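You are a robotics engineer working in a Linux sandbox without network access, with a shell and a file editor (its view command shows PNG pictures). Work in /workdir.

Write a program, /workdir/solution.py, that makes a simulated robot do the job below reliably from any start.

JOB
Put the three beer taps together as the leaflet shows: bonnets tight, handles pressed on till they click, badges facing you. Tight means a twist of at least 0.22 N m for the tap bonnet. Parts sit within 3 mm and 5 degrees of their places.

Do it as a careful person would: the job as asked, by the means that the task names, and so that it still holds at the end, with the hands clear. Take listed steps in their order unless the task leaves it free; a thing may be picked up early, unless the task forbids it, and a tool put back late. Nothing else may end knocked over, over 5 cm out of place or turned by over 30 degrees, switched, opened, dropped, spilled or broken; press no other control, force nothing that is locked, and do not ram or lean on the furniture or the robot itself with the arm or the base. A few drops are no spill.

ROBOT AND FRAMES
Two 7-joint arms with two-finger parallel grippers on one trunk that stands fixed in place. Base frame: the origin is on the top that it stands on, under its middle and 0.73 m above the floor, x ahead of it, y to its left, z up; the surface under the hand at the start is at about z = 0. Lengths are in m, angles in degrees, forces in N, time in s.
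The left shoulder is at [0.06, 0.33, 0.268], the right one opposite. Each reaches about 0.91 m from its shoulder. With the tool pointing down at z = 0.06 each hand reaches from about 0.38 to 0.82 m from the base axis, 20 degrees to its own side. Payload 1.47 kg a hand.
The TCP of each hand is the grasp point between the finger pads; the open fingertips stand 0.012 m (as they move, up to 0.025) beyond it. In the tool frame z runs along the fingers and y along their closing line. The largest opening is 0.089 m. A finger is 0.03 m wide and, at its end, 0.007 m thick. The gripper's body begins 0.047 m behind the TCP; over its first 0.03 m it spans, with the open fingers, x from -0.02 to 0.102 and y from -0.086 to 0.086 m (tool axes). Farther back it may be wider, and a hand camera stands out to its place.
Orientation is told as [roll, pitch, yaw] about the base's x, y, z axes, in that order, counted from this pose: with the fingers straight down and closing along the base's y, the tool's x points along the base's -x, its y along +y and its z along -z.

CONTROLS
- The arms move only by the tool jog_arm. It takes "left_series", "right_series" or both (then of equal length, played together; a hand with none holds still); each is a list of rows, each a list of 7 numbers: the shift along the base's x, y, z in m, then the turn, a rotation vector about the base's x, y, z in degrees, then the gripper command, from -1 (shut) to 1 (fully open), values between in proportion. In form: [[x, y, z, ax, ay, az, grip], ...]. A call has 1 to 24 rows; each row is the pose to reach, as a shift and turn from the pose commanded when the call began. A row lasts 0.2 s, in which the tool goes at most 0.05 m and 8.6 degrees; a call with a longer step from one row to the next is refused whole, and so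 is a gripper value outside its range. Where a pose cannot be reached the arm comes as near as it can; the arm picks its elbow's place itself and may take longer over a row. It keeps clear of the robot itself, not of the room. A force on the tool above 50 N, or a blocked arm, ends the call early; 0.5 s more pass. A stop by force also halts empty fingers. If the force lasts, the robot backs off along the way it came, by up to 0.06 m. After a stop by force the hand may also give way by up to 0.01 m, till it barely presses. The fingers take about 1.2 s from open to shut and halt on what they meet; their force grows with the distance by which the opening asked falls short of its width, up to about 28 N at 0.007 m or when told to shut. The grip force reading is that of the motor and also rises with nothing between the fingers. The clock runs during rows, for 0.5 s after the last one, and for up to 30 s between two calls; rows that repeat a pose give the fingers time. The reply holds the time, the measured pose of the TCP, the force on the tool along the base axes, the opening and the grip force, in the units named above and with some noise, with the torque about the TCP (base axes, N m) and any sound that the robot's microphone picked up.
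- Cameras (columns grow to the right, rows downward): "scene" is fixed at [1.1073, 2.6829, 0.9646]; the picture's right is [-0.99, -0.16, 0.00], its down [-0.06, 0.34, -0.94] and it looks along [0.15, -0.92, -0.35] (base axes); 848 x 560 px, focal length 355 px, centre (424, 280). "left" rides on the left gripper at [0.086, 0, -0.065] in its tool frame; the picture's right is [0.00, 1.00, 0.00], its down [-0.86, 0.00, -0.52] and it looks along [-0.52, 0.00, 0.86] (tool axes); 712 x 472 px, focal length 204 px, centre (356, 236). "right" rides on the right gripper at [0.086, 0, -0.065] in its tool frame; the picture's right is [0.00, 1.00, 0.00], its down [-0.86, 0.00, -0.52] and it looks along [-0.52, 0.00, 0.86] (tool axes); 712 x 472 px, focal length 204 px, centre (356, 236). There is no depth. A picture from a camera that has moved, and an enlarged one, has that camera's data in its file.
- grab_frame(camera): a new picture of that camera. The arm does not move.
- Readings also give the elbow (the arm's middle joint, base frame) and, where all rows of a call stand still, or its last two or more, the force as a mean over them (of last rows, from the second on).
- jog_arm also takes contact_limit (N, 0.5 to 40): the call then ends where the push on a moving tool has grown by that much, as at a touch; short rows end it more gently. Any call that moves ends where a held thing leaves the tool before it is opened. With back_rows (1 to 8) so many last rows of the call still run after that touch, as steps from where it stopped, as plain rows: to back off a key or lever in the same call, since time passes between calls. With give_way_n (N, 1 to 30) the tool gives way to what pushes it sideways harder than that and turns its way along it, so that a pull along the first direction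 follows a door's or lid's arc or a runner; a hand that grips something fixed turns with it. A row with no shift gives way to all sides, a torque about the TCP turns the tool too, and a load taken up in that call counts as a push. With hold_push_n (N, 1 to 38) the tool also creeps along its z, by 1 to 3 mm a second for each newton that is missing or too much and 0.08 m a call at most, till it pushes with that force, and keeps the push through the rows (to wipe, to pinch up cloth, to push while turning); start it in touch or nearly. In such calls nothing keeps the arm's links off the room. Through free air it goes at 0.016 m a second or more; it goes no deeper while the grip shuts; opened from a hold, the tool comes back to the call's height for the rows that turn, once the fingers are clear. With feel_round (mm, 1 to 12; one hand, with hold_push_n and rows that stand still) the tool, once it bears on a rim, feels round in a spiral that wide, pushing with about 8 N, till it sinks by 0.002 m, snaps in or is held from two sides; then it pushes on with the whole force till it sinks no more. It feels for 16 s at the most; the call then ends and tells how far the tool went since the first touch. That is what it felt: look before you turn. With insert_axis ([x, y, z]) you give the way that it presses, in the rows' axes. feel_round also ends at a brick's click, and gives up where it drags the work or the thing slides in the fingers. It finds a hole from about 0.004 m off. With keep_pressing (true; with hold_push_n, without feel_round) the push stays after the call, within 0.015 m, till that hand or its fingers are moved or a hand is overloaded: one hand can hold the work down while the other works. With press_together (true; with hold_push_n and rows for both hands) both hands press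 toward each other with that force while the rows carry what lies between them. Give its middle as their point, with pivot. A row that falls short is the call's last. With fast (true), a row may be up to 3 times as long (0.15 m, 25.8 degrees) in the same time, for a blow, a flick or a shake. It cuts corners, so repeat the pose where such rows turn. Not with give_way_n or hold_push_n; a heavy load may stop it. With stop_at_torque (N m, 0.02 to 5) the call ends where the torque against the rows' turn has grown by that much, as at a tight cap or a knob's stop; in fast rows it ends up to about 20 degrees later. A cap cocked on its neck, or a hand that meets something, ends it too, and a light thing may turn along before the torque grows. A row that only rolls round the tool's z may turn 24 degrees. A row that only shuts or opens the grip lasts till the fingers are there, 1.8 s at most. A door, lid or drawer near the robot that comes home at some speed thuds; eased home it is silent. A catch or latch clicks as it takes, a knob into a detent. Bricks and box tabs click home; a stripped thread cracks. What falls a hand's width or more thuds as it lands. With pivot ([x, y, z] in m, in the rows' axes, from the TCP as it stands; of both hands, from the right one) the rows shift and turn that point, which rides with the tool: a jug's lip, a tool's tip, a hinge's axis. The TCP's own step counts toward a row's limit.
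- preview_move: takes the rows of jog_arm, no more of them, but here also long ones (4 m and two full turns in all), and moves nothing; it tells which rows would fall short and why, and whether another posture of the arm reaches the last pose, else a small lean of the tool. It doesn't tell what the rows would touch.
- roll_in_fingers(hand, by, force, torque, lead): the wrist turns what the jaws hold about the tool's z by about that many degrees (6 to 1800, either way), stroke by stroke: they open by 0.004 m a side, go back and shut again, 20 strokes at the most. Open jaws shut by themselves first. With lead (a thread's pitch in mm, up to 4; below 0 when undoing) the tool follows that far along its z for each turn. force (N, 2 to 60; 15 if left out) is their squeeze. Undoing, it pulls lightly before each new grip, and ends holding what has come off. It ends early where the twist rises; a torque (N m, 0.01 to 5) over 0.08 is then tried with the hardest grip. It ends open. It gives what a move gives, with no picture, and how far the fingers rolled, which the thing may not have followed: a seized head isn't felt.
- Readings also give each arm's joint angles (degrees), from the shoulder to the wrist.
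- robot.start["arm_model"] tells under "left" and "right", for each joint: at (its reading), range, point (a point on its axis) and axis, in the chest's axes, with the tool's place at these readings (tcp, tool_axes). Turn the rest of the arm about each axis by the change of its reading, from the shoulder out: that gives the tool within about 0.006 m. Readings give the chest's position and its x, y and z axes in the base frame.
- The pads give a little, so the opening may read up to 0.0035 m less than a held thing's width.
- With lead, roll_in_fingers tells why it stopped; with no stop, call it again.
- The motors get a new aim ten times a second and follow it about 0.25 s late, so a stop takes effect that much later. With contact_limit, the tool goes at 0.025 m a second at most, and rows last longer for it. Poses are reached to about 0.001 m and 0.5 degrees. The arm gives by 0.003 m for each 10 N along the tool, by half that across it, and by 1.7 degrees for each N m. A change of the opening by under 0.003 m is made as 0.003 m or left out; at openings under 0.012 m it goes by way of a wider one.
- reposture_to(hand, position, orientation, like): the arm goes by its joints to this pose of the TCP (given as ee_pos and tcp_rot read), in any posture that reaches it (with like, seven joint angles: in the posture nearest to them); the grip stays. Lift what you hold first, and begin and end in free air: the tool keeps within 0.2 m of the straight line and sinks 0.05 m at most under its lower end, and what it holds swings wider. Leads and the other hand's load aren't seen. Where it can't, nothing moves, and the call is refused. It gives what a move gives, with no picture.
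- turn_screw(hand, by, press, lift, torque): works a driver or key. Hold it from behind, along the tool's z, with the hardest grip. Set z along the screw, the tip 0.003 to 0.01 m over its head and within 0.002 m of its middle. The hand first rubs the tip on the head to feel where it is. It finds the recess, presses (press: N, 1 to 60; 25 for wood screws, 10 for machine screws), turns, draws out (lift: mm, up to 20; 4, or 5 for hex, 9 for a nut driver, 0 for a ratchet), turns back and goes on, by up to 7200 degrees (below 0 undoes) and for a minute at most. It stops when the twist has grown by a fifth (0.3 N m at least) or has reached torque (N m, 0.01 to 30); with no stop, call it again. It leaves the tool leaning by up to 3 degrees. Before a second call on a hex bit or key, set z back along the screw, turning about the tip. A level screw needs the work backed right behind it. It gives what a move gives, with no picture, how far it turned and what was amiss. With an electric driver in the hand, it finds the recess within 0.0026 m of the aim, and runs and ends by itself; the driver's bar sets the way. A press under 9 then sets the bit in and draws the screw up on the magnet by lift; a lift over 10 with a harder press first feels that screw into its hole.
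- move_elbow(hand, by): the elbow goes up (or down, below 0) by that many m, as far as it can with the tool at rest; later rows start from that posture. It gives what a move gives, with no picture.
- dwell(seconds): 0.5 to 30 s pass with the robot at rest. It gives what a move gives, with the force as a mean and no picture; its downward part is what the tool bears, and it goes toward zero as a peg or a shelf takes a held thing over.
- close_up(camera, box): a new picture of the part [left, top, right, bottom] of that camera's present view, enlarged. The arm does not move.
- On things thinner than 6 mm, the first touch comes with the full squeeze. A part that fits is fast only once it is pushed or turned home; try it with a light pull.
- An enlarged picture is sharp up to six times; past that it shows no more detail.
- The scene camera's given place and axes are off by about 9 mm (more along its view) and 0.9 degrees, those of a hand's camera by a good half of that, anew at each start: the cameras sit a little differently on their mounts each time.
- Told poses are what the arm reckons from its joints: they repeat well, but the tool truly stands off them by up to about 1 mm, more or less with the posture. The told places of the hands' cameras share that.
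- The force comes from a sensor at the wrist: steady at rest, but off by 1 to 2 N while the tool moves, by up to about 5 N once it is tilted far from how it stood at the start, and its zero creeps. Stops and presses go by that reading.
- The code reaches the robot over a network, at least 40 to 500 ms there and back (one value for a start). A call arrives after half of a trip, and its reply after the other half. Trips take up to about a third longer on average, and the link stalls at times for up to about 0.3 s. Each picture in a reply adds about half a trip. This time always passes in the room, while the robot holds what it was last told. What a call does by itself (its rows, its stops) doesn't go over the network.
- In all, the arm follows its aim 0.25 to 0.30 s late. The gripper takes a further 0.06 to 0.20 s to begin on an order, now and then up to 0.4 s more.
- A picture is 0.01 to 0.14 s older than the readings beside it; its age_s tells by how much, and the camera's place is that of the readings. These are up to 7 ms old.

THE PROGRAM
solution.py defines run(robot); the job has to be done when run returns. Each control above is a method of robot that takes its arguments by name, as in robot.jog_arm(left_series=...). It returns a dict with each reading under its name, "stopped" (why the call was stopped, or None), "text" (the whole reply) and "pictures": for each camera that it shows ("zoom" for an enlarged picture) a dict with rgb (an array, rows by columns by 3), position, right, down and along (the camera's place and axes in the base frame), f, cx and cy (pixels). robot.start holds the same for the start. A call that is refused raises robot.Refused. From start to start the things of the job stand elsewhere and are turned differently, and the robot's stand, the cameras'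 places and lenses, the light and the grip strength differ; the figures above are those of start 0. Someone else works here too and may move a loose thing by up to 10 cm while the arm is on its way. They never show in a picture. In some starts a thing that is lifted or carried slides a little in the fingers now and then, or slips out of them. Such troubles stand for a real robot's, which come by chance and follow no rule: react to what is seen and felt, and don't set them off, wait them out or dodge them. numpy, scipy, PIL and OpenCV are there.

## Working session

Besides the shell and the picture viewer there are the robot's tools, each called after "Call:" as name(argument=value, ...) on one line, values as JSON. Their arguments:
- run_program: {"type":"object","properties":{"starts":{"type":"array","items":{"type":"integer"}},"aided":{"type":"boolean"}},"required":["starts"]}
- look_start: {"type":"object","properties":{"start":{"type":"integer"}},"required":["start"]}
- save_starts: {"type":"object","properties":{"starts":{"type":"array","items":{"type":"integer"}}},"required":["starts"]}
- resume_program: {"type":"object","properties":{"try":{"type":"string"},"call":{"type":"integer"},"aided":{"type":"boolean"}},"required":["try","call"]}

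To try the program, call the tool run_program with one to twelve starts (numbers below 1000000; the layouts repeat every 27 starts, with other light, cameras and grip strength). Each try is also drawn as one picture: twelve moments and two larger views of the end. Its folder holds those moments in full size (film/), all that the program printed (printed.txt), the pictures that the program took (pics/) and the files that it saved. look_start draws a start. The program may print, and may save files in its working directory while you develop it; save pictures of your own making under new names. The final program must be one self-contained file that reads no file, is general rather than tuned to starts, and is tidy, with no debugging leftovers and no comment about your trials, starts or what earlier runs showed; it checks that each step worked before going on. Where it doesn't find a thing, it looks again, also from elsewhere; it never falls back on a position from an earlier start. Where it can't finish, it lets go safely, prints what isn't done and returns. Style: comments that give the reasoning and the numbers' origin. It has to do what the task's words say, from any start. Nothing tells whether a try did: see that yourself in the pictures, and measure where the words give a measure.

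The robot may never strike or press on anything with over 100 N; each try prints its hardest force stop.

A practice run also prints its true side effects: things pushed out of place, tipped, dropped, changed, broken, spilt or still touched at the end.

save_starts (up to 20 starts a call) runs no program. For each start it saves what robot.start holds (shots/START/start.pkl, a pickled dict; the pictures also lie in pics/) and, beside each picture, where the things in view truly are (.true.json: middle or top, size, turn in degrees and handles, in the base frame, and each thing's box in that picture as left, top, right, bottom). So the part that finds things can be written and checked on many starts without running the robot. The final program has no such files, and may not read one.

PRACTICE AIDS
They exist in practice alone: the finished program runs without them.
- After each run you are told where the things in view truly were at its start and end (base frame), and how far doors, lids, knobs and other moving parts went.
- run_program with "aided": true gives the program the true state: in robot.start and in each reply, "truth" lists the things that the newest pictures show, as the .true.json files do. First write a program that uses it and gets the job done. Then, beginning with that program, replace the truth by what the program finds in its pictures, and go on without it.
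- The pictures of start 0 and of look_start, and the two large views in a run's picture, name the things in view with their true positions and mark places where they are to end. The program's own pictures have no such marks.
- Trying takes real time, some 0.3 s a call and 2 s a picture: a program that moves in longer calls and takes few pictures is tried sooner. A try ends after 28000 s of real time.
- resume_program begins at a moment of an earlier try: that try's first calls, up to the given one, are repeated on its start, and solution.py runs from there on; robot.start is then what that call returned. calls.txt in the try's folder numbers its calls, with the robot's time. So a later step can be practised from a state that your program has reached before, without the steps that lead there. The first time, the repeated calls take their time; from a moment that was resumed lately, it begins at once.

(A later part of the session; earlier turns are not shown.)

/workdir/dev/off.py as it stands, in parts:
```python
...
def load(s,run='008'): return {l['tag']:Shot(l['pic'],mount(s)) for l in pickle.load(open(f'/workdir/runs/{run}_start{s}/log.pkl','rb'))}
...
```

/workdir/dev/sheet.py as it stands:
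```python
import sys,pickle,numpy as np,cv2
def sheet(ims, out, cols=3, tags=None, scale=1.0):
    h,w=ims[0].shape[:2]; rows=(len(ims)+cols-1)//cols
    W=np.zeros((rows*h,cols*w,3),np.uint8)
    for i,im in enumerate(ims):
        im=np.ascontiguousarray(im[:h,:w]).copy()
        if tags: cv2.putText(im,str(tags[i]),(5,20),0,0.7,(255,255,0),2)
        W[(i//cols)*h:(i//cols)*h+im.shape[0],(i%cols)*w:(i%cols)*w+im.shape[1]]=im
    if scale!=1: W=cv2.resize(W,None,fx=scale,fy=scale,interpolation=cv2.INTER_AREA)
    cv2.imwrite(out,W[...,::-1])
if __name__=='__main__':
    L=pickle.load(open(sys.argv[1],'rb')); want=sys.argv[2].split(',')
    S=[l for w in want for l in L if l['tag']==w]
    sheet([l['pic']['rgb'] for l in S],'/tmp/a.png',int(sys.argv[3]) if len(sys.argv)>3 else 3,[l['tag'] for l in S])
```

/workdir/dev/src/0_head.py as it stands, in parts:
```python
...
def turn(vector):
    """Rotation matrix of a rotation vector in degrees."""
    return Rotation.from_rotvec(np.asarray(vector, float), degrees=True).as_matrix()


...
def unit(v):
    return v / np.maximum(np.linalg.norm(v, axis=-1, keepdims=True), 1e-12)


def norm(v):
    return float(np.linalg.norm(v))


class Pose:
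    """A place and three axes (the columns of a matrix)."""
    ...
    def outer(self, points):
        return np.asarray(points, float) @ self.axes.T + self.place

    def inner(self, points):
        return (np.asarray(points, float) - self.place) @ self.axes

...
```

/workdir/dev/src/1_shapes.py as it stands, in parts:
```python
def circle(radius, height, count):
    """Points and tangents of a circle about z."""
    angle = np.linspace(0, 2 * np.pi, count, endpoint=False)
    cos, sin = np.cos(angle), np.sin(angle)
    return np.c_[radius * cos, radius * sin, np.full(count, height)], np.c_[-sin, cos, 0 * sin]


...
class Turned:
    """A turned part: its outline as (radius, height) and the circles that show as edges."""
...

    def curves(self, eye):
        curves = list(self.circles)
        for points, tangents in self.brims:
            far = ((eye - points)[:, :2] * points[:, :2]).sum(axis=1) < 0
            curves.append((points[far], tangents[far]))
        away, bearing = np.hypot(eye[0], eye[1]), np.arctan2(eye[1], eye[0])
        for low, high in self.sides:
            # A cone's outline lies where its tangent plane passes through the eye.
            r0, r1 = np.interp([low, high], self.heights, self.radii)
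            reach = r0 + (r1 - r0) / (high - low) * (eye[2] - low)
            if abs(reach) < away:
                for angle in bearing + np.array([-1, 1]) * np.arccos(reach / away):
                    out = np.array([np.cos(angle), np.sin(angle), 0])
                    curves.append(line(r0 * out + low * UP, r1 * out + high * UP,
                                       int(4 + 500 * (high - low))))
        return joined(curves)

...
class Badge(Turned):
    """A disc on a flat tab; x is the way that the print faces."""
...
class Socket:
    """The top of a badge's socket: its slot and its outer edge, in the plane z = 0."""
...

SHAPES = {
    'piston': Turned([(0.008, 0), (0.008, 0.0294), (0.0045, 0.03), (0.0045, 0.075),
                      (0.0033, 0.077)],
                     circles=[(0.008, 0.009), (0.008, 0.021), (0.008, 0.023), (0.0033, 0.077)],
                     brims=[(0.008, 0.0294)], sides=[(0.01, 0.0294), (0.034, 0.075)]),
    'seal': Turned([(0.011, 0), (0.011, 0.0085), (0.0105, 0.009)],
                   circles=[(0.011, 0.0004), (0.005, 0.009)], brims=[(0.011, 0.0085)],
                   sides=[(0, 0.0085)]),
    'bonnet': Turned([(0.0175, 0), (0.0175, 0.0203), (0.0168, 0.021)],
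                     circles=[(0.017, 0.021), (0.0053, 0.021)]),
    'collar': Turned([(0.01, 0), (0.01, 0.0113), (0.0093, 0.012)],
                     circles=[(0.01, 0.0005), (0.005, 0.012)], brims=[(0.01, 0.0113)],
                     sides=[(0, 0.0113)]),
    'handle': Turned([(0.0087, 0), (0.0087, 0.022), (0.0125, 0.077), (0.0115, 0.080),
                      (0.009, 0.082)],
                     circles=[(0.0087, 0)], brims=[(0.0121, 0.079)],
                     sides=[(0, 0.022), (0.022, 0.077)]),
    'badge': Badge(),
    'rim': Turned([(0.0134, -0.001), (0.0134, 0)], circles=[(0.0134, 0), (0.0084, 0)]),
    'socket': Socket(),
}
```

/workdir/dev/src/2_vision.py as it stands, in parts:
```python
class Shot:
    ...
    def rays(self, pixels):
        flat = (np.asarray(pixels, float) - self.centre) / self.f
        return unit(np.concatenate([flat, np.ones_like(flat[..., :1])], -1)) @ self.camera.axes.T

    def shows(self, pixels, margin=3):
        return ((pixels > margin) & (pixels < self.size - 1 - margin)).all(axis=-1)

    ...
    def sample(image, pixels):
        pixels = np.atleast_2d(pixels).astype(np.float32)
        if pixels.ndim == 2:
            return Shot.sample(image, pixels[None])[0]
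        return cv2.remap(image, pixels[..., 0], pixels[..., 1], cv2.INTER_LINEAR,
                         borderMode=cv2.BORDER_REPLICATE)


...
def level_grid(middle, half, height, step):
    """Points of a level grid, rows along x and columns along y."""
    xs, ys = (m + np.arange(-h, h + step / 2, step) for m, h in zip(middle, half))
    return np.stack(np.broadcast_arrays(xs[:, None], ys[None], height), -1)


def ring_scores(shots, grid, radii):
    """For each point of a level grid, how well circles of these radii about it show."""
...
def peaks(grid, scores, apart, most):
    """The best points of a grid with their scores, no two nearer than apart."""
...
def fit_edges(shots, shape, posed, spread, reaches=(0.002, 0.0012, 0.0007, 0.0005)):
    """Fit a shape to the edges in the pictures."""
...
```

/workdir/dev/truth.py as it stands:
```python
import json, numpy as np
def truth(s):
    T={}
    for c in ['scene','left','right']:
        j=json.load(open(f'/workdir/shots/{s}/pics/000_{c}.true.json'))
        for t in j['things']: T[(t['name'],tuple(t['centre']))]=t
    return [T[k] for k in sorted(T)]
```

```bash
cd /workdir/dev; python3 - <<'E'
s=open('src/1_shapes.py').read()
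i=s.index('SHAPES = {')
s=s[:i]+'''SHAPES = {
    'piston': Turned([(0.008, 0), (0.008, 0.0294), (0.0045, 0.03), (0.0045, 0.075),
                      (0.0033, 0.077)],
                     circles=[(0.008, 0.0083), (0.008, 0.0199), (0.008, 0.0223), (0.0033, 0.077)],
                     brims=[(0.0081, 0.0294)], sides=[(0.01, 0.0294), (0.034, 0.075)]),
    'seal': Turned([(0.0109, 0), (0.0109, 0.0085), (0.0104, 0.009)],
                   circles=[(0.011, 0.0004), (0.005, 0.009)], brims=[(0.0109, 0.0085)],
                   sides=[(0, 0.0085)]),
    'bonnet': Turned([(0.0174, 0), (0.0174, 0.0204), (0.0168, 0.021)],
                     circles=[(0.0174, 0.0204), (0.0053, 0.021)]),
    'collar': Turned([(0.01, 0), (0.01, 0.0113), (0.0093, 0.012)],
                     circles=[(0.01, 0.0005), (0.005, 0.012)], brims=[(0.01, 0.0113)],
                     sides=[(0, 0.0113)]),
    'handle': Turned([(0.0087, 0), (0.0089, 0.021), (0.0101, 0.04), (0.0118, 0.06),
                      (0.0125, 0.075), (0.0123, 0.079), (0.009, 0.082)],
                     circles=[(0.0087, 0)], brims=[(0.0123, 0.079)],
                     sides=[(0, 0.021), (0.021, 0.04), (0.04, 0.06), (0.06, 0.075)]),
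    'badge': Badge(),
    'rim': Turned([(0.0134, -0.001), (0.0134, 0)], circles=[(0.0134, 0), (0.0084, 0)]),
    'socket': Socket(),
}

'''
open('src/1_shapes.py','w').write(s)
E
cat > src/3_find.py <<'E'

# Middle hue and half width in degrees, and the saturation from which the colour counts.
HUES = {'teal': (170, 30, 0.2), 'orange': (22, 12, 0.5), 'purple': (292, 30, 0.25),
        'red': (4, 11, 0.5), 'brass': (39, 12, 0.48)}


def tint(rgb, colour):
    """How much of this colour each pixel has, from 0 to 1."""
    hue, saturation, value = cv2.split(cv2.cvtColor(rgb.astype(np.float32) / 255, cv2.COLOR_RGB2HSV))
    if colour == 'grey':
        return np.clip((0.35 - saturation) / 0.1, 0, 1)
    middle, width, least = HUES[colour]
    off = abs((hue - middle + 180) % 360 - 180) / width
    return (np.clip(3 * (1 - off), 0, 1) * np.clip((saturation - least) / 0.12, 0, 1)
            * np.clip(saturation * value / (0.35 if colour == 'orange' else 0.12), 0, 1) ** 2)


def filled(shots, colour, points):
    """How surely each point lies inside a thing of this colour: all views must agree."""
    total, count = 0.0, 0.0
    for shot in shots:
        pixels = shot.pixels(points)
        shown = shot.shows(pixels)
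        total = total + shown * np.log(0.1 + 0.9 * tint(shot.sample(shot.rgb, pixels), colour))
        count = count + shown
    return np.where(count >= 2, (np.exp(total / np.maximum(count, 1)) - 0.1) / 0.9, 0)


def contrast(image, inside, around):
    """Mean of an image under one mask less its mean under another, at every point."""
    kernel = inside / inside.sum() - around / around.sum()
    return cv2.filter2D(image.astype(np.float32), -1, kernel)


RINGS = {'seal': ('red', 0.005), 'collar': ('brass', 0.005), 'bonnet': ('grey', 0.0053)}


def standing(shots, kind, colour, middle, half, floor):
    """Likely poses of upright parts of a kind on a level surface, with their scores."""
    shape = SHAPES[kind]
    if kind in RINGS:
        colour, hole = RINGS[kind]
        grid = level_grid(middle, half, floor + shape.height, 0.001)
        face = circle((hole + shape.radius) / 2, 0, 16)[0]
        return [(Pose(top - shape.height * UP), score * filled(shots, colour, top + face).mean() ** 0.5)
                for top, score in peaks(grid, ring_scores(shots, grid, (hole, shape.radius)), 0.02, 10)]
    if kind == 'piston':
        grid = level_grid(middle, half, floor, 0.001)
        scores = (ring_scores(shots, grid + 0.077 * UP, (0.0035,))
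                  + ring_scores(shots, grid + 0.0295 * UP, (0.008,))) / 2
        return [(Pose(foot), score) for foot, score in peaks(grid, scores, 0.01, 12)]
    grid = level_grid(middle, half, floor, 0.002)
    x, y = np.mgrid[-24:25, -24:25] * 0.002
    waist, top = (filled(shots, colour, grid + z * UP) for z in (0.049, 0.074))
    if kind == 'handle':
        r = np.hypot(x, y)
        scores = (contrast(waist, r < 0.009, (r > 0.016) & (r < 0.028))
                  + contrast(top, r < 0.011, (r > 0.014) & (r < 0.022))) / 2
        return [(Pose(foot), score) for foot, score in peaks(grid, scores, 0.05, 2)]
    found = []
    for yaw in range(-90, 90, 4):
        axes = turn(yaw * UP)
        deep, wide = (abs(x * axes[0, k] + y * axes[1, k]) for k in (0, 1))
        scores = sum(contrast(cut, (deep < 0.004) & (wide < w),
                              (deep < 0.014) & (wide < w + 0.012) & ((deep > 0.007) | (wide > w + 0.003)))
                     for cut, w in ((waist, 0.028), (top, 0.015))) / 2
        found += [(Pose(foot, axes), score) for foot, score in peaks(grid, scores, 0.05, 1)]
    return [max(found, key=lambda f: f[1])]


def refined(shots, kind, pose, coarse=True):
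    """An upright part's pose fitted to its edges, and the share of them that is there."""
    reaches = (0.004, 0.002, 0.0012, 0.0007) if coarse else (0.0015, 0.001, 0.0007)
    return fit_edges(shots, SHAPES[kind],
                     lambda x: Pose(pose.place + x[:3], turn(x[3] * UP) @ pose.axes),
                     [0.003, 0.003, 0.003, 4], reaches)

E
cat > /tmp/t8.py <<'E'
exec(open('/workdir/dev/off.py').read())
for s in (0,1,3,8,13,18):
    V=load(s); wide=[V[k] for k in 'f0 f90 f180 f270 top badge b2 b1'.split()]
    T=truth(s); print(s)
    for kind,colour in [('piston',None),('seal',None),('bonnet',None),('collar',None)]+[(k,c) for k in ('handle','badge') for c in ('teal','orange','purple')]:
        t=time.time(); C=sorted(standing(wide,kind,colour,(.3,.62),(.17,.44),.008),key=lambda f:-f[1]); out=[]
        tr=np.array([x['centre'][:2] for x in T if kind in x['name'] and (colour or '') in x['name']]).reshape(-1,2)
        for p,sc in C[:(12 if kind=='piston' else 5)]:
            q,sup=refined(wide,kind,p,colour is not None); d=np.linalg.norm(tr-q.place[:2],axis=1).min() if len(tr) else 9
            out.append('%s%.2f/%.2f'%('*%.1f:'%(d*1000) if d<.006 else '',sc,sup))
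        print('  ',kind,colour,len(tr),' '.join(out),'%.1fs'%(time.time()-t))
E
python3 /tmp/t8.py
```

```text
0
   piston None 3 *0.7:0.31/0.63 0.29/0.26 *0.5:0.29/0.61 *0.5:0.25/0.57 0.24/0.19 0.23/0.20 0.22/0.17 0.21/0.25 0.20/0.13 0.19/0.22 0.18/0.21 0.18/0.22 1.5sTraceback (most recent call last):
  File "/tmp/t8.py", line 6, in <module>
    t=time.time(); C=sorted(standing(wide,kind,colour,(.3,.62),(.17,.44),.008),key=lambda f:-f[1]); out=[]
                            ~~~~~~~~^^^^^^^^^^^^^^^^^^^^^^^^^^^^^^^^^^^^^^^^^^
  File "/workdir/dev/src/3_find.py", line 45, in standing
    return [(Pose(top - shape.height * UP), score * filled(shots, colour, top + face).mean() ** 0.5)
                                                    ~~~~~~^^^^^^^^^^^^^^^^^^^^^^^^^^^
  File "/workdir/dev/src/3_find.py", line 24, in filled
    total = total + shown * np.log(0.1 + 0.9 * tint(shot.sample(shot.rgb, pixels), colour))
                                               ~~~~^^^^^^^^^^^^^^^^^^^^^^^^^^^^^^^^^^^^^^^
  File "/workdir/dev/src/3_find.py", line 9, in tint
    hue, saturation, value = cv2.split(cv2.cvtColor(rgb.astype(np.float32) / 255, cv2.COLOR_RGB2HSV))
                                       ~~~~~~~~~~~~^^^^^^^^^^^^^^^^^^^^^^^^^^^^^^^^^^^^^^^^^^^^^^^^^
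cv2.error: OpenCV(4.12.0) /io/opencv/modules/imgproc/src/color.simd_helpers.hpp:92: error: (-15:Bad number of channels) in function 'cv::impl::{anonymous}::CvtHelper<VScn, VDcn, VDepth, sizePolicy>::CvtHelper(cv::InputArray, cv::OutputArray, int) [with VScn = cv::impl::{anonymous}::Set<3, 4>; VDcn = cv::impl::{anonymous}::Set<3>; VDepth = cv::impl::{anonymous}::Set<0, 5>; cv::impl::{anonymous}::SizePolicy sizePolicy = cv::impl::<unnamed>::NONE; cv::InputArray = const cv::_InputArray&; cv::OutputArray = const cv::_OutputArray&]'
> Invalid number of channels in input image:
>     'VScn::contains(scn)'
> where
>     'scn' is 1
```

```bash
cd /workdir; python3 - <<'E'
s=open('dev/src/3_find.py').read()
s=s.replace("""    hue, saturation, value = cv2.split(cv2.cvtColor(rgb.astype(np.float32) / 255, cv2.COLOR_RGB2HSV))
""","""    hsv = cv2.cvtColor(rgb.reshape(1, -1, 3).astype(np.float32) / 255, cv2.COLOR_RGB2HSV)
    hue, saturation, value = np.moveaxis(hsv.reshape(rgb.shape), -1, 0)
""").replace("return np.where(count >= 2, (np.exp(total / np.maximum(count, 1)) - 0.1) / 0.9, 0)","return (count >= 2) * np.maximum(np.exp(total / np.maximum(count, 1)) - 0.1, 0) / 0.9")
open('dev/src/3_find.py','w').write(s)
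E
python3 /tmp/t8.py
```

```text
0
   piston None 3 *0.7:0.31/0.63 0.29/0.26 *0.5:0.29/0.61 *0.5:0.25/0.57 0.24/0.19 0.23/0.20 0.22/0.17 0.21/0.25 0.20/0.13 0.19/0.22 0.18/0.21 0.18/0.22 1.5s
   seal None 3 *0.3:0.65/0.80 *0.7:0.58/0.80 *0.5:0.56/0.80 0.00/0.73 0.00/0.68 0.7s
   bonnet None 2 0.66/0.79 *0.4:0.64/0.87 *0.2:0.58/0.86 0.23/0.37 0.18/0.40 0.8s
   collar None 3 *1.0:0.78/0.79 *0.4:0.73/0.76 *0.7:0.71/0.77 0.00/0.52 0.00/0.57 0.7s
   handle teal 1 *0.3:0.55/0.69 0.53/0.22 0.2s
   handle orange 1 *0.6:0.39/0.61 0.28/0.18 0.2s
   handle purple 0 0.60/0.83 0.57/0.19 0.2s
   badge teal 1 *0.5:0.73/0.82 0.4s
   badge orange 1 0.36/0.24 0.4s
   badge purple 1 *0.5:0.73/0.79 0.4s
1
   piston None 3 *0.4:0.37/0.52 *0.7:0.30/0.48 0.27/0.18 *0.7:0.27/0.45 0.19/0.20 0.16/0.06 0.16/0.14 0.15/0.12 0.15/0.21 0.15/0.21 0.15/0.27 0.14/0.14 1.3s
   seal None 3 *1.3:0.55/0.75 *0.7:0.48/0.72 *1.1:0.42/0.65 0.00/0.69 0.00/0.68 0.7s
   bonnet None 2 0.59/0.56 *1.4:0.58/0.60 *1.4:0.53/0.52 0.20/0.34 0.17/0.37 0.7s
   collar None 3 *1.4:0.50/0.68 *1.7:0.49/0.74 *1.7:0.44/0.73 0.00/0.24 0.00/0.18 0.6s
   handle teal 1 *1.8:0.59/0.54 0.46/0.26 0.2s
   handle orange 1 *1.2:0.55/0.49 0.54/0.24 0.2s
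   handle purple 0 0.71/0.69 0.45/0.26 0.2s
   badge teal 1 *1.4:0.79/0.64 0.4s
   badge orange 1 *1.5:0.81/0.59 0.4s
   badge purple 1 *1.4:0.76/0.65 0.4s
3
   piston None 3 *1.1:0.37/0.55 *1.2:0.29/0.55 0.28/0.21 0.22/0.15 *0.7:0.19/0.44 0.19/0.22 0.19/0.06 0.19/0.25 0.19/0.25 0.19/0.16 0.17/0.19 0.17/0.18 1.3s
   seal None 3 *0.9:0.47/0.69 *0.7:0.42/0.68 *1.5:0.41/0.61 0.00/0.60 0.00/0.57 0.7s
   bonnet None 2 *0.5:0.61/0.54 0.59/0.55 *1.0:0.57/0.58 0.19/0.37 0.18/0.36 0.7s
   collar None 3 *0.4:0.53/0.71 *1.2:0.51/0.68 *0.9:0.44/0.72 0.02/0.22 0.02/0.26 0.7s
   handle teal 1 *0.4:0.61/0.63 0.57/0.19 0.2s
   handle orange 1 0.57/0.22 *0.2:0.51/0.54 0.2s
   handle purple 0 0.71/0.75 0.48/0.14 0.2s
   badge teal 1 *1.8:0.69/0.61 0.4s
   badge orange 1 *0.7:0.71/0.68 0.4s
   badge purple 1 *1.2:0.65/0.57 0.4s
8
   piston None 3 *0.4:0.28/0.43 0.25/0.25 0.24/0.16 *0.5:0.23/0.43 0.22/0.18 0.21/0.18 *0.7:0.20/0.46 0.19/0.11 0.19/0.16 0.18/0.15 0.18/0.24 0.18/0.28 1.3s
   seal None 3 *0.5:0.55/0.75 *0.4:0.48/0.75 *0.2:0.40/0.66 0.00/0.71 0.00/0.67 0.7s
   bonnet None 3 *0.6:0.58/0.54 *1.0:0.53/0.57 *0.5:0.51/0.57 0.22/0.33 0.18/0.33 0.7s
   collar None 2 *0.4:0.58/0.73 *1.0:0.51/0.68 0.48/0.71 0.01/0.34 0.01/0.28 0.7s
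   handle teal 1 *0.6:0.77/0.65 0.50/0.22 0.2s
   handle orange 1 *1.1:0.64/0.48 0.51/0.19 0.2s
   handle purple 0 0.79/0.83 0.47/0.18 0.2s
   badge teal 1 *0.3:0.81/0.57 0.4s
   badge orange 1 *0.5:0.77/0.63 0.4s
   badge purple 1 *0.8:0.77/0.51 0.4s
13
   piston None 3 *0.2:0.34/0.50 *0.4:0.30/0.56 *1.1:0.28/0.58 0.28/0.15 0.28/0.19 0.25/0.27 0.20/0.09 0.19/0.07 0.19/0.20 0.18/0.21 0.18/0.17 0.17/0.36 1.3s
   seal None 3 *0.5:0.59/0.70 *0.5:0.53/0.67 *0.7:0.48/0.66 0.00/0.72 0.00/0.65 0.7s
   bonnet None 3 *0.2:0.67/0.66 *1.0:0.66/0.66 *0.7:0.64/0.70 0.22/0.35 0.19/0.40 0.7s
   collar None 2 0.58/0.68 *0.5:0.52/0.65 *0.5:0.50/0.65 0.00/0.28 0.00/0.53 0.7s
   handle teal 1 *0.7:0.75/0.63 0.56/0.17 0.2s
   handle orange 1 *1.0:0.68/0.58 0.58/0.20 0.2s
   handle purple 0 0.73/0.80 0.52/0.18 0.2s
   badge teal 1 *0.6:0.74/0.72 0.4s
   badge orange 1 *1.0:0.67/0.68 0.4s
   badge purple 1 *0.9:0.68/0.66 0.4s
18
   piston None 3 0.37/0.26 *0.7:0.37/0.57 *0.1:0.30/0.57 *0.6:0.28/0.55 0.25/0.22 0.20/0.17 0.19/0.23 0.19/0.23 0.17/0.26 0.17/0.16 0.17/0.12 0.16/0.23 1.4s
   seal None 3 *1.0:0.65/0.77 *0.5:0.59/0.77 *0.5:0.53/0.73 0.00/0.67 0.00/0.74 0.7s
   bonnet None 2 0.61/0.75 *0.8:0.61/0.76 *1.3:0.57/0.74 0.22/0.35 0.18/0.38 0.7s
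   collar None 3 *1.3:0.59/0.88 *0.8:0.57/0.87 *0.8:0.51/0.78 0.00/0.58 0.00/0.59 0.7s
   handle teal 1 *1.3:0.73/0.69 0.52/0.17 0.2s
   handle orange 1 *1.0:0.64/0.67 0.46/0.25 0.2s
   handle purple 0 0.71/0.92 0.46/0.21 0.2s
   badge teal 1 *0.8:0.77/0.78 0.4s
   badge orange 1 *1.3:0.58/0.73 0.4s
   badge purple 1 *1.2:0.69/0.79 0.4s
```

```bash
cd /workdir/dev; python3 - <<'E'
s=open('src/3_find.py').read()
s=s.replace("'orange': (22, 12, 0.5)","'orange': (24, 17, 0.36)").replace("(0.35 if colour == 'orange' else 0.12), 0, 1) ** 2)","(0.4 if colour == 'orange' else 0.12), 0, 1) ** 2)")
s=s.replace("""        found += [(Pose(foot, axes), score) for foot, score in peaks(grid, scores, 0.05, 1)]
    return [max(found, key=lambda f: f[1])]
""","""        found += [(Pose(foot, axes), score) for foot, score in peaks(grid, scores, 0.05, 2)]
    found.sort(key=lambda f: -f[1])
    return found[:1] + [f for f in found if norm(f[0].place - found[0][0].place) > 0.05][:1]
""")
s+='''
# Least score of a likely place, and least share of the edges, for a part to count as found.
LEAST_SCORE = {'piston': 0.12, 'seal': 0.2, 'collar': 0.2, 'bonnet': 0.3, 'handle': 0.2,
               'badge': 0.2}
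LEAST_SUPPORT = 0.38


def find_parts(shots, kind, colour, middle, half, floors=(BOARD,)):
    """The upright parts of a kind in an area, the surest first."""
    found = []
    for floor in floors:
        for pose, score in standing(shots, kind, colour, middle, half, floor):
            if score > LEAST_SCORE[kind]:
                pose, support = refined(shots, kind, pose, coarse=colour is not None)
                if support > LEAST_SUPPORT and abs(pose.place[2] - floor) < 0.005:
                    found.append((support * score, pose))
    parts = []
    for _, pose in sorted(found, key=lambda f: -f[0]):
        if all(norm(pose.place - part.pose.place) > 0.012 for part in parts):
            parts.append(Part(kind, colour, pose))
    return parts[:1 if colour else 3]


def find_font(shots, middle, half):
    """The font's pose, from three rims in a row with sockets behind them, or None."""
    grid = level_grid(middle, half, RIM, 0.001)
    rims = [p for p, score in peaks(grid, ring_scores(shots, grid, (0.0137, 0.0084)), 0.03, 6)
            if score > 0.25]
    options = []
    for left, centre, right in itertools.permutations(rims, 3):
        if abs(norm(right - left) - 2 * PITCH) < 0.004 and norm(left + right - 2 * centre) < 0.005:
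            across = unit(right - left)
            font = Pose((left + centre + right) / 3 - RIM * UP, np.c_[np.cross(across, UP), across, UP])
            sockets = [Pose(font.outer([-SOCKET_BACK, k * PITCH, SOCKET_TOP]), font.axes) for k in (-1, 0, 1)]
            options.append((sum(refined(shots, 'socket', s, False)[1] for s in sockets), font))
    return max(options, key=lambda o: o[0])[1] if options else None


def read_colours(shot, font):
    """The taps' colours from left to right as the leaflet's drawings show them, or None."""
    blobs = {}
    for colour in COLOURS:
        # Print is duller than the parts, so it is judged at an even brightness.
        even = shot.rgb * (200 / (shot.rgb.max(axis=2, keepdims=True) + 10.0))
        mask = (tint(even, colour) > 0.5) & (shot.rgb.max(axis=2) > 30)
        _, _, stats, centres = cv2.connectedComponentsWithStats(mask.astype(np.uint8))
        blobs[colour] = [(c, area) for c, area in zip(centres[1:], stats[1:, 4]) if 15 < area < 4000]
    rightward = unit(np.diff(shot.pixels(font.outer([[-0.15, -0.1, 0.05], [-0.15, 0.1, 0.05]])), axis=0))[0]
    votes = {}
    for order in itertools.permutations(COLOURS):
        for trio in itertools.product(*(blobs[colour] for colour in order)):
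            (a, b, c), areas = zip(*trio)
            span = norm(c - a)
            if (max(areas) < 2 * min(areas) and span < 12 * np.sqrt(min(areas))
                    and (c - a) @ rightward > 0.8 * span and norm(a + c - 2 * b) < 0.2 * span
                    and (shot.rays(b) @ font.axes)[0] < 0):
                votes[order] = votes.get(order, 0) + min(areas)
    return max(votes, key=votes.get) if votes else None


def print_strength(shot, pose):
    """How much lighter the printed ring on a badge's front is than the ground beside it."""
    rings = [circle(r, 0.004, 60)[0][:, [2, 0, 1]] + SHAPES['badge'].middle * UP
             for r in np.arange(0.023, 0.0286, 0.0003)]
    pixels = shot.pixels(pose.outer(rings))
    light = shot.sample(shot.rgb, pixels).min(axis=2).astype(float)[:, shot.shows(pixels).all(axis=0)]
    if light.shape[1] < 15:
        return 0.0
    ridge = light[4:-4] - np.maximum(light[:-8], light[8:])
    return float(np.median(ridge.max(axis=0)))

'''
open('src/3_find.py','w').write(s)
s=open('src/1_shapes.py').read()
s+='''
BOARD = 0.008
RIM = 0.106
PITCH = 0.09
SOCKET_BACK, SOCKET_TOP = 0.07, 0.117
COLOURS = ('teal', 'orange', 'purple')


class Part:
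    def __init__(self, kind, colour, pose):
        self.kind, self.colour, self.pose = kind, colour, pose

    def surface(self):
        return self.pose.outer(SHAPES[self.kind].surface())

'''
s=s.replace('''    def curves(self, eye):
        curves = list(self.circles)
        for points''','''    def surface(self):
        """Points some millimetres apart on the skin, for keeping clear of the part."""
        heights = np.linspace(0, self.height, int(2 + self.height / 0.012))
        return np.vstack([circle(np.interp(z, self.heights, self.radii), z, 10)[0] for z in heights])

    def box(self):
        return [-self.radius, -self.radius, 0], [self.radius, self.radius, self.height]

    def curves(self, eye):
        curves = list(self.circles)
        for points''')
s=s.replace('''    def curves(self, eye):
        curves = list(self.circles)
        away = np.hypot(eye[1]''','''    def surface(self):
        return np.vstack([points[::3] for points, _ in self.circles] + [[[0, 0, self.middle]]])

    def box(self):
        return [-0.004, -self.radius, 0], [0.004, self.radius, self.height]

    def curves(self, eye):
        curves = list(self.circles)
        away = np.hypot(eye[1]''')
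s=s.replace("""    'rim': Turned""","""    'stem': Turned([(0.0045, -0.022), (0.0045, -0.002), (0.0033, 0)], circles=[(0.0033, 0)],
                   sides=[(-0.012, -0.002)]),
    'rim': Turned""")
open('src/1_shapes.py','w').write(s)
E
cat > /tmp/t9.py <<'E'
exec(open('/workdir/dev/off.py').read())
for s in (0,1,3,8,13,18):
    V=load(s); wide=[V[k] for k in 'f0 f90 f180 f270 top badge b2 b1'.split()]
    t=time.time(); font=find_font(wide,(.3,.62),(.17,.44)); print(s,font.place,font.axes[:,0],read_colours(V['ftz0'],font),read_colours(V['ft'],font),'%.1f'%(time.time()-t))
    print([len(find_parts(wide,k,c,(.3,.62),(.17,.44))) for k,c in [('piston',None),('seal',None),('bonnet',None),('collar',None)]+[(k,c) for k in ('handle','badge') for c in COLOURS]],'%.1f'%(time.time()-t))
V=load(0,'022')
p=Pose([.40132,.64199,.0091],turn(-6.4*UP))
for k in range(8): v=V['badge%d'%k]; print(k,p.inner(v.camera.place),print_strength(v,p),print_strength(v,Pose(p.place,p.axes@turn(180*UP))))
E
python3 /tmp/t9.py; grep -h -i -A3 "preview" ../runs/0{04,05,06,10,11,12,13,14}*/printed.txt | cut -c1-600 | head -20; grep -l preview_move ../runs/*/solution.py
```

```text
0 [0.26 0.64 0.  ] [1. 0. 0.] ('teal', 'orange', 'purple') None 0.9
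[3, 3, 3, 3, 1, 1, 1, 1, 1, 1] 6.2
1 [0.26  0.639 0.   ] [1. 0. 0.] None None 0.7
[3, 3, 3, 3, 1, 1, 1, 1, 1, 1] 6.0
3 [0.26  0.641 0.   ] [1. 0. 0.] ('teal', 'orange', 'purple') None 0.8
[3, 3, 3, 3, 1, 1, 1, 1, 1, 1] 6.0
8 [0.26 0.64 0.  ] [1. 0. 0.] ('teal', 'orange', 'purple') None 0.8
[3, 3, 3, 3, 1, 1, 1, 1, 1, 1] 5.9
13 [0.26 0.64 0.  ] [1. 0. 0.] ('teal', 'orange', 'purple') None 0.8
[3, 3, 3, 3, 1, 1, 1, 1, 1, 1] 6.0
18 [0.259 0.64  0.   ] [1. 0. 0.] ('teal', 'orange', 'purple') None 0.8
[3, 3, 3, 3, 1, 1, 1, 1, 1, 1] 5.9
0 [0.082 0.007 0.22 ] 47.0 2.0
1 [ 0.06  -0.067  0.219] 26.5 1.5
2 [0.044 0.073 0.219] 27.5 1.0
3 [0.122 0.011 0.22 ] 42.0 1.0
4 [0.002 0.083 0.22 ] 0.0 0.5
5 [0.072 0.054 0.22 ] 23.5 1.0
6 [-0.067  0.052  0.22 ] 1.0 1.0
7 [0.002 0.123 0.22 ] 0.0 -3.0
../runs/003_start0/solution.py
../runs/006_start0/solution.py
```

```bash
cd /workdir; cat > /tmp/t10.py <<'E'
exec(open('/workdir/dev/off.py').read())
ims=[]
for s in (1,3):
    v=load(s)['ftz0']; even=v.rgb*(200/(v.rgb.max(axis=2,keepdims=True)+10.0))
    m=np.stack([(tint(even,c)>.5)&(v.rgb.max(axis=2)>30) for c in ('orange','teal','purple')],-1).astype(np.uint8)*255
    ims+=[v.rgb[:330],m[:330]]
sheet(ims,'/tmp/a.png',2)
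E
python3 /tmp/t10.py; grep -A8 preview_move runs/006_start0/solution.py | head -30; head -c 1500 runs/006_start0/printed.txt; head -c 1200 runs/003_start0/printed.txt
```

```text
            t = robot.preview_move(left_series=[[d[0],d[1],-0.05]+list(rv)+[1], list(d)+list(rv)+[1]])['text']
            print(z,x,yaw,pitch,t[:200].replace('left hand would fall short:',''))
0.075 0.18 -180 0  row 1, 2 (row 1: the arm would meet the robot's body; short by 0.006 m and 0.0 degrees; no clear posture reaches the last pose from here; it does with the tool turned by [-
0.075 0.18 -180 20 every row is in reach
0.075 0.18 -90 0  row 1, 2 (row 1: the arm would meet the robot's body; short by 0.028 m and 16.0 degrees; no clear posture reaches the last pose from here)
0.075 0.18 -90 20  row 1, 2 (row 1: the arm would meet the robot's body; short by 0.005 m and 3.0 degrees; no clear posture reaches the last pose from here; it does with the tool turned by [0
0.075 0.2 -180 0  row 2 (row 2: joint 2, 4 at its end (1 is at the shoulder); short by 0.022 m and 0.0 degrees; another posture of the arm reaches the last pose)
0.075 0.2 -180 20 every row is in reach
0.075 0.2 -90 0  row 1, 2 (row 1: the arm would meet the robot's body; short by 0.013 m and 8.0 degrees; no clear posture reaches the last pose from here; it does with the tool turned by [0
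0.075 0.2 -90 20 every row is in reach
0.075 0.22 -180 0 every row is in reach
0.075 0.22 -180 20 every row is in reach
0.075 0.22 -90 0 every row is in reach
0.075 0.22 -90 20 every row is in reach
0.075 0.24 -180 0 every row is in reach
0.075 0.24 -180 20 every row is in reach
0.075 0.24 -90 0 every row is in reach
0.075 0.24 -90 20 every row is in reach
0.075 0.26 -180 0 every row is in reach
0.075 0.26 -180 20 every row is in reach
0.075 0.26 -90 0 every row is in reach
0.075 0.26 -90 20 every row is in reach
0.075 0time: 2.8
left_ee_pos: [0.2993, 0.6508, 0.33]
left_tcp_rot: [0.0, 0.0, 0.0]
left_force: [-0.2, 0.1, 0.1]
left_moment: [-0.03, -0.05, 0.0]
left_width: 0.0888
left_grip_force: 0.0
left_joint angles: [-74.9, -16.3, 18.6, 116.1, 5.2, 79.5, 121.9]
left_elbow: [0.0671, 0.2919, 0.5628]
right_ee_pos: [0.384, 0.0743, 0.3706]
right_tcp_rot: [0.0, 0.0, 0.0]
right_force: [0.1, 0.0, 0.2]
right_moment: [0.0, 0.02, 0.0]
right_width: 0.0888
right_grip_force: 0.1
right_joint angles: [46.9, 9.0, 5.0, 82.6, -0.8, 88.4, -128.2]
right_elbow: [0.1231, -0.2562, 0.5489]
left joints allow a turn about the tool's z of: [300.0, -60.0]
chest position: [-0.0001, -0.0, 0.2679]
chest axes: [[1.0, 0.0, 0.0], [0.0, 1.0, 0.0], [0.0, 0.0, 1.0]] []
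90 every row is in reach
-90 every row is in reach
170 left hand would fall short: row 1 (row 1: joint 1, 7 at its end (1 is at the shoulder); short by 0.002 m and 61.0 degrees; another posture of the arm reaches the last pose)
-170 every row is in reach
time: 8.7
left_ee_pos: [0.3, 0.6502, 0.331]
left_tcp_rot: [0.0, -0.2, 89.9]
left_force: [-0.2, 0.1, -0.1]
left_moment: [0.01, -0.04, -0.01]
left_width: 0.0888
left_grip_force: 0.1
left_joint angles: [-147.7, -56.0, 57.7, 1
```

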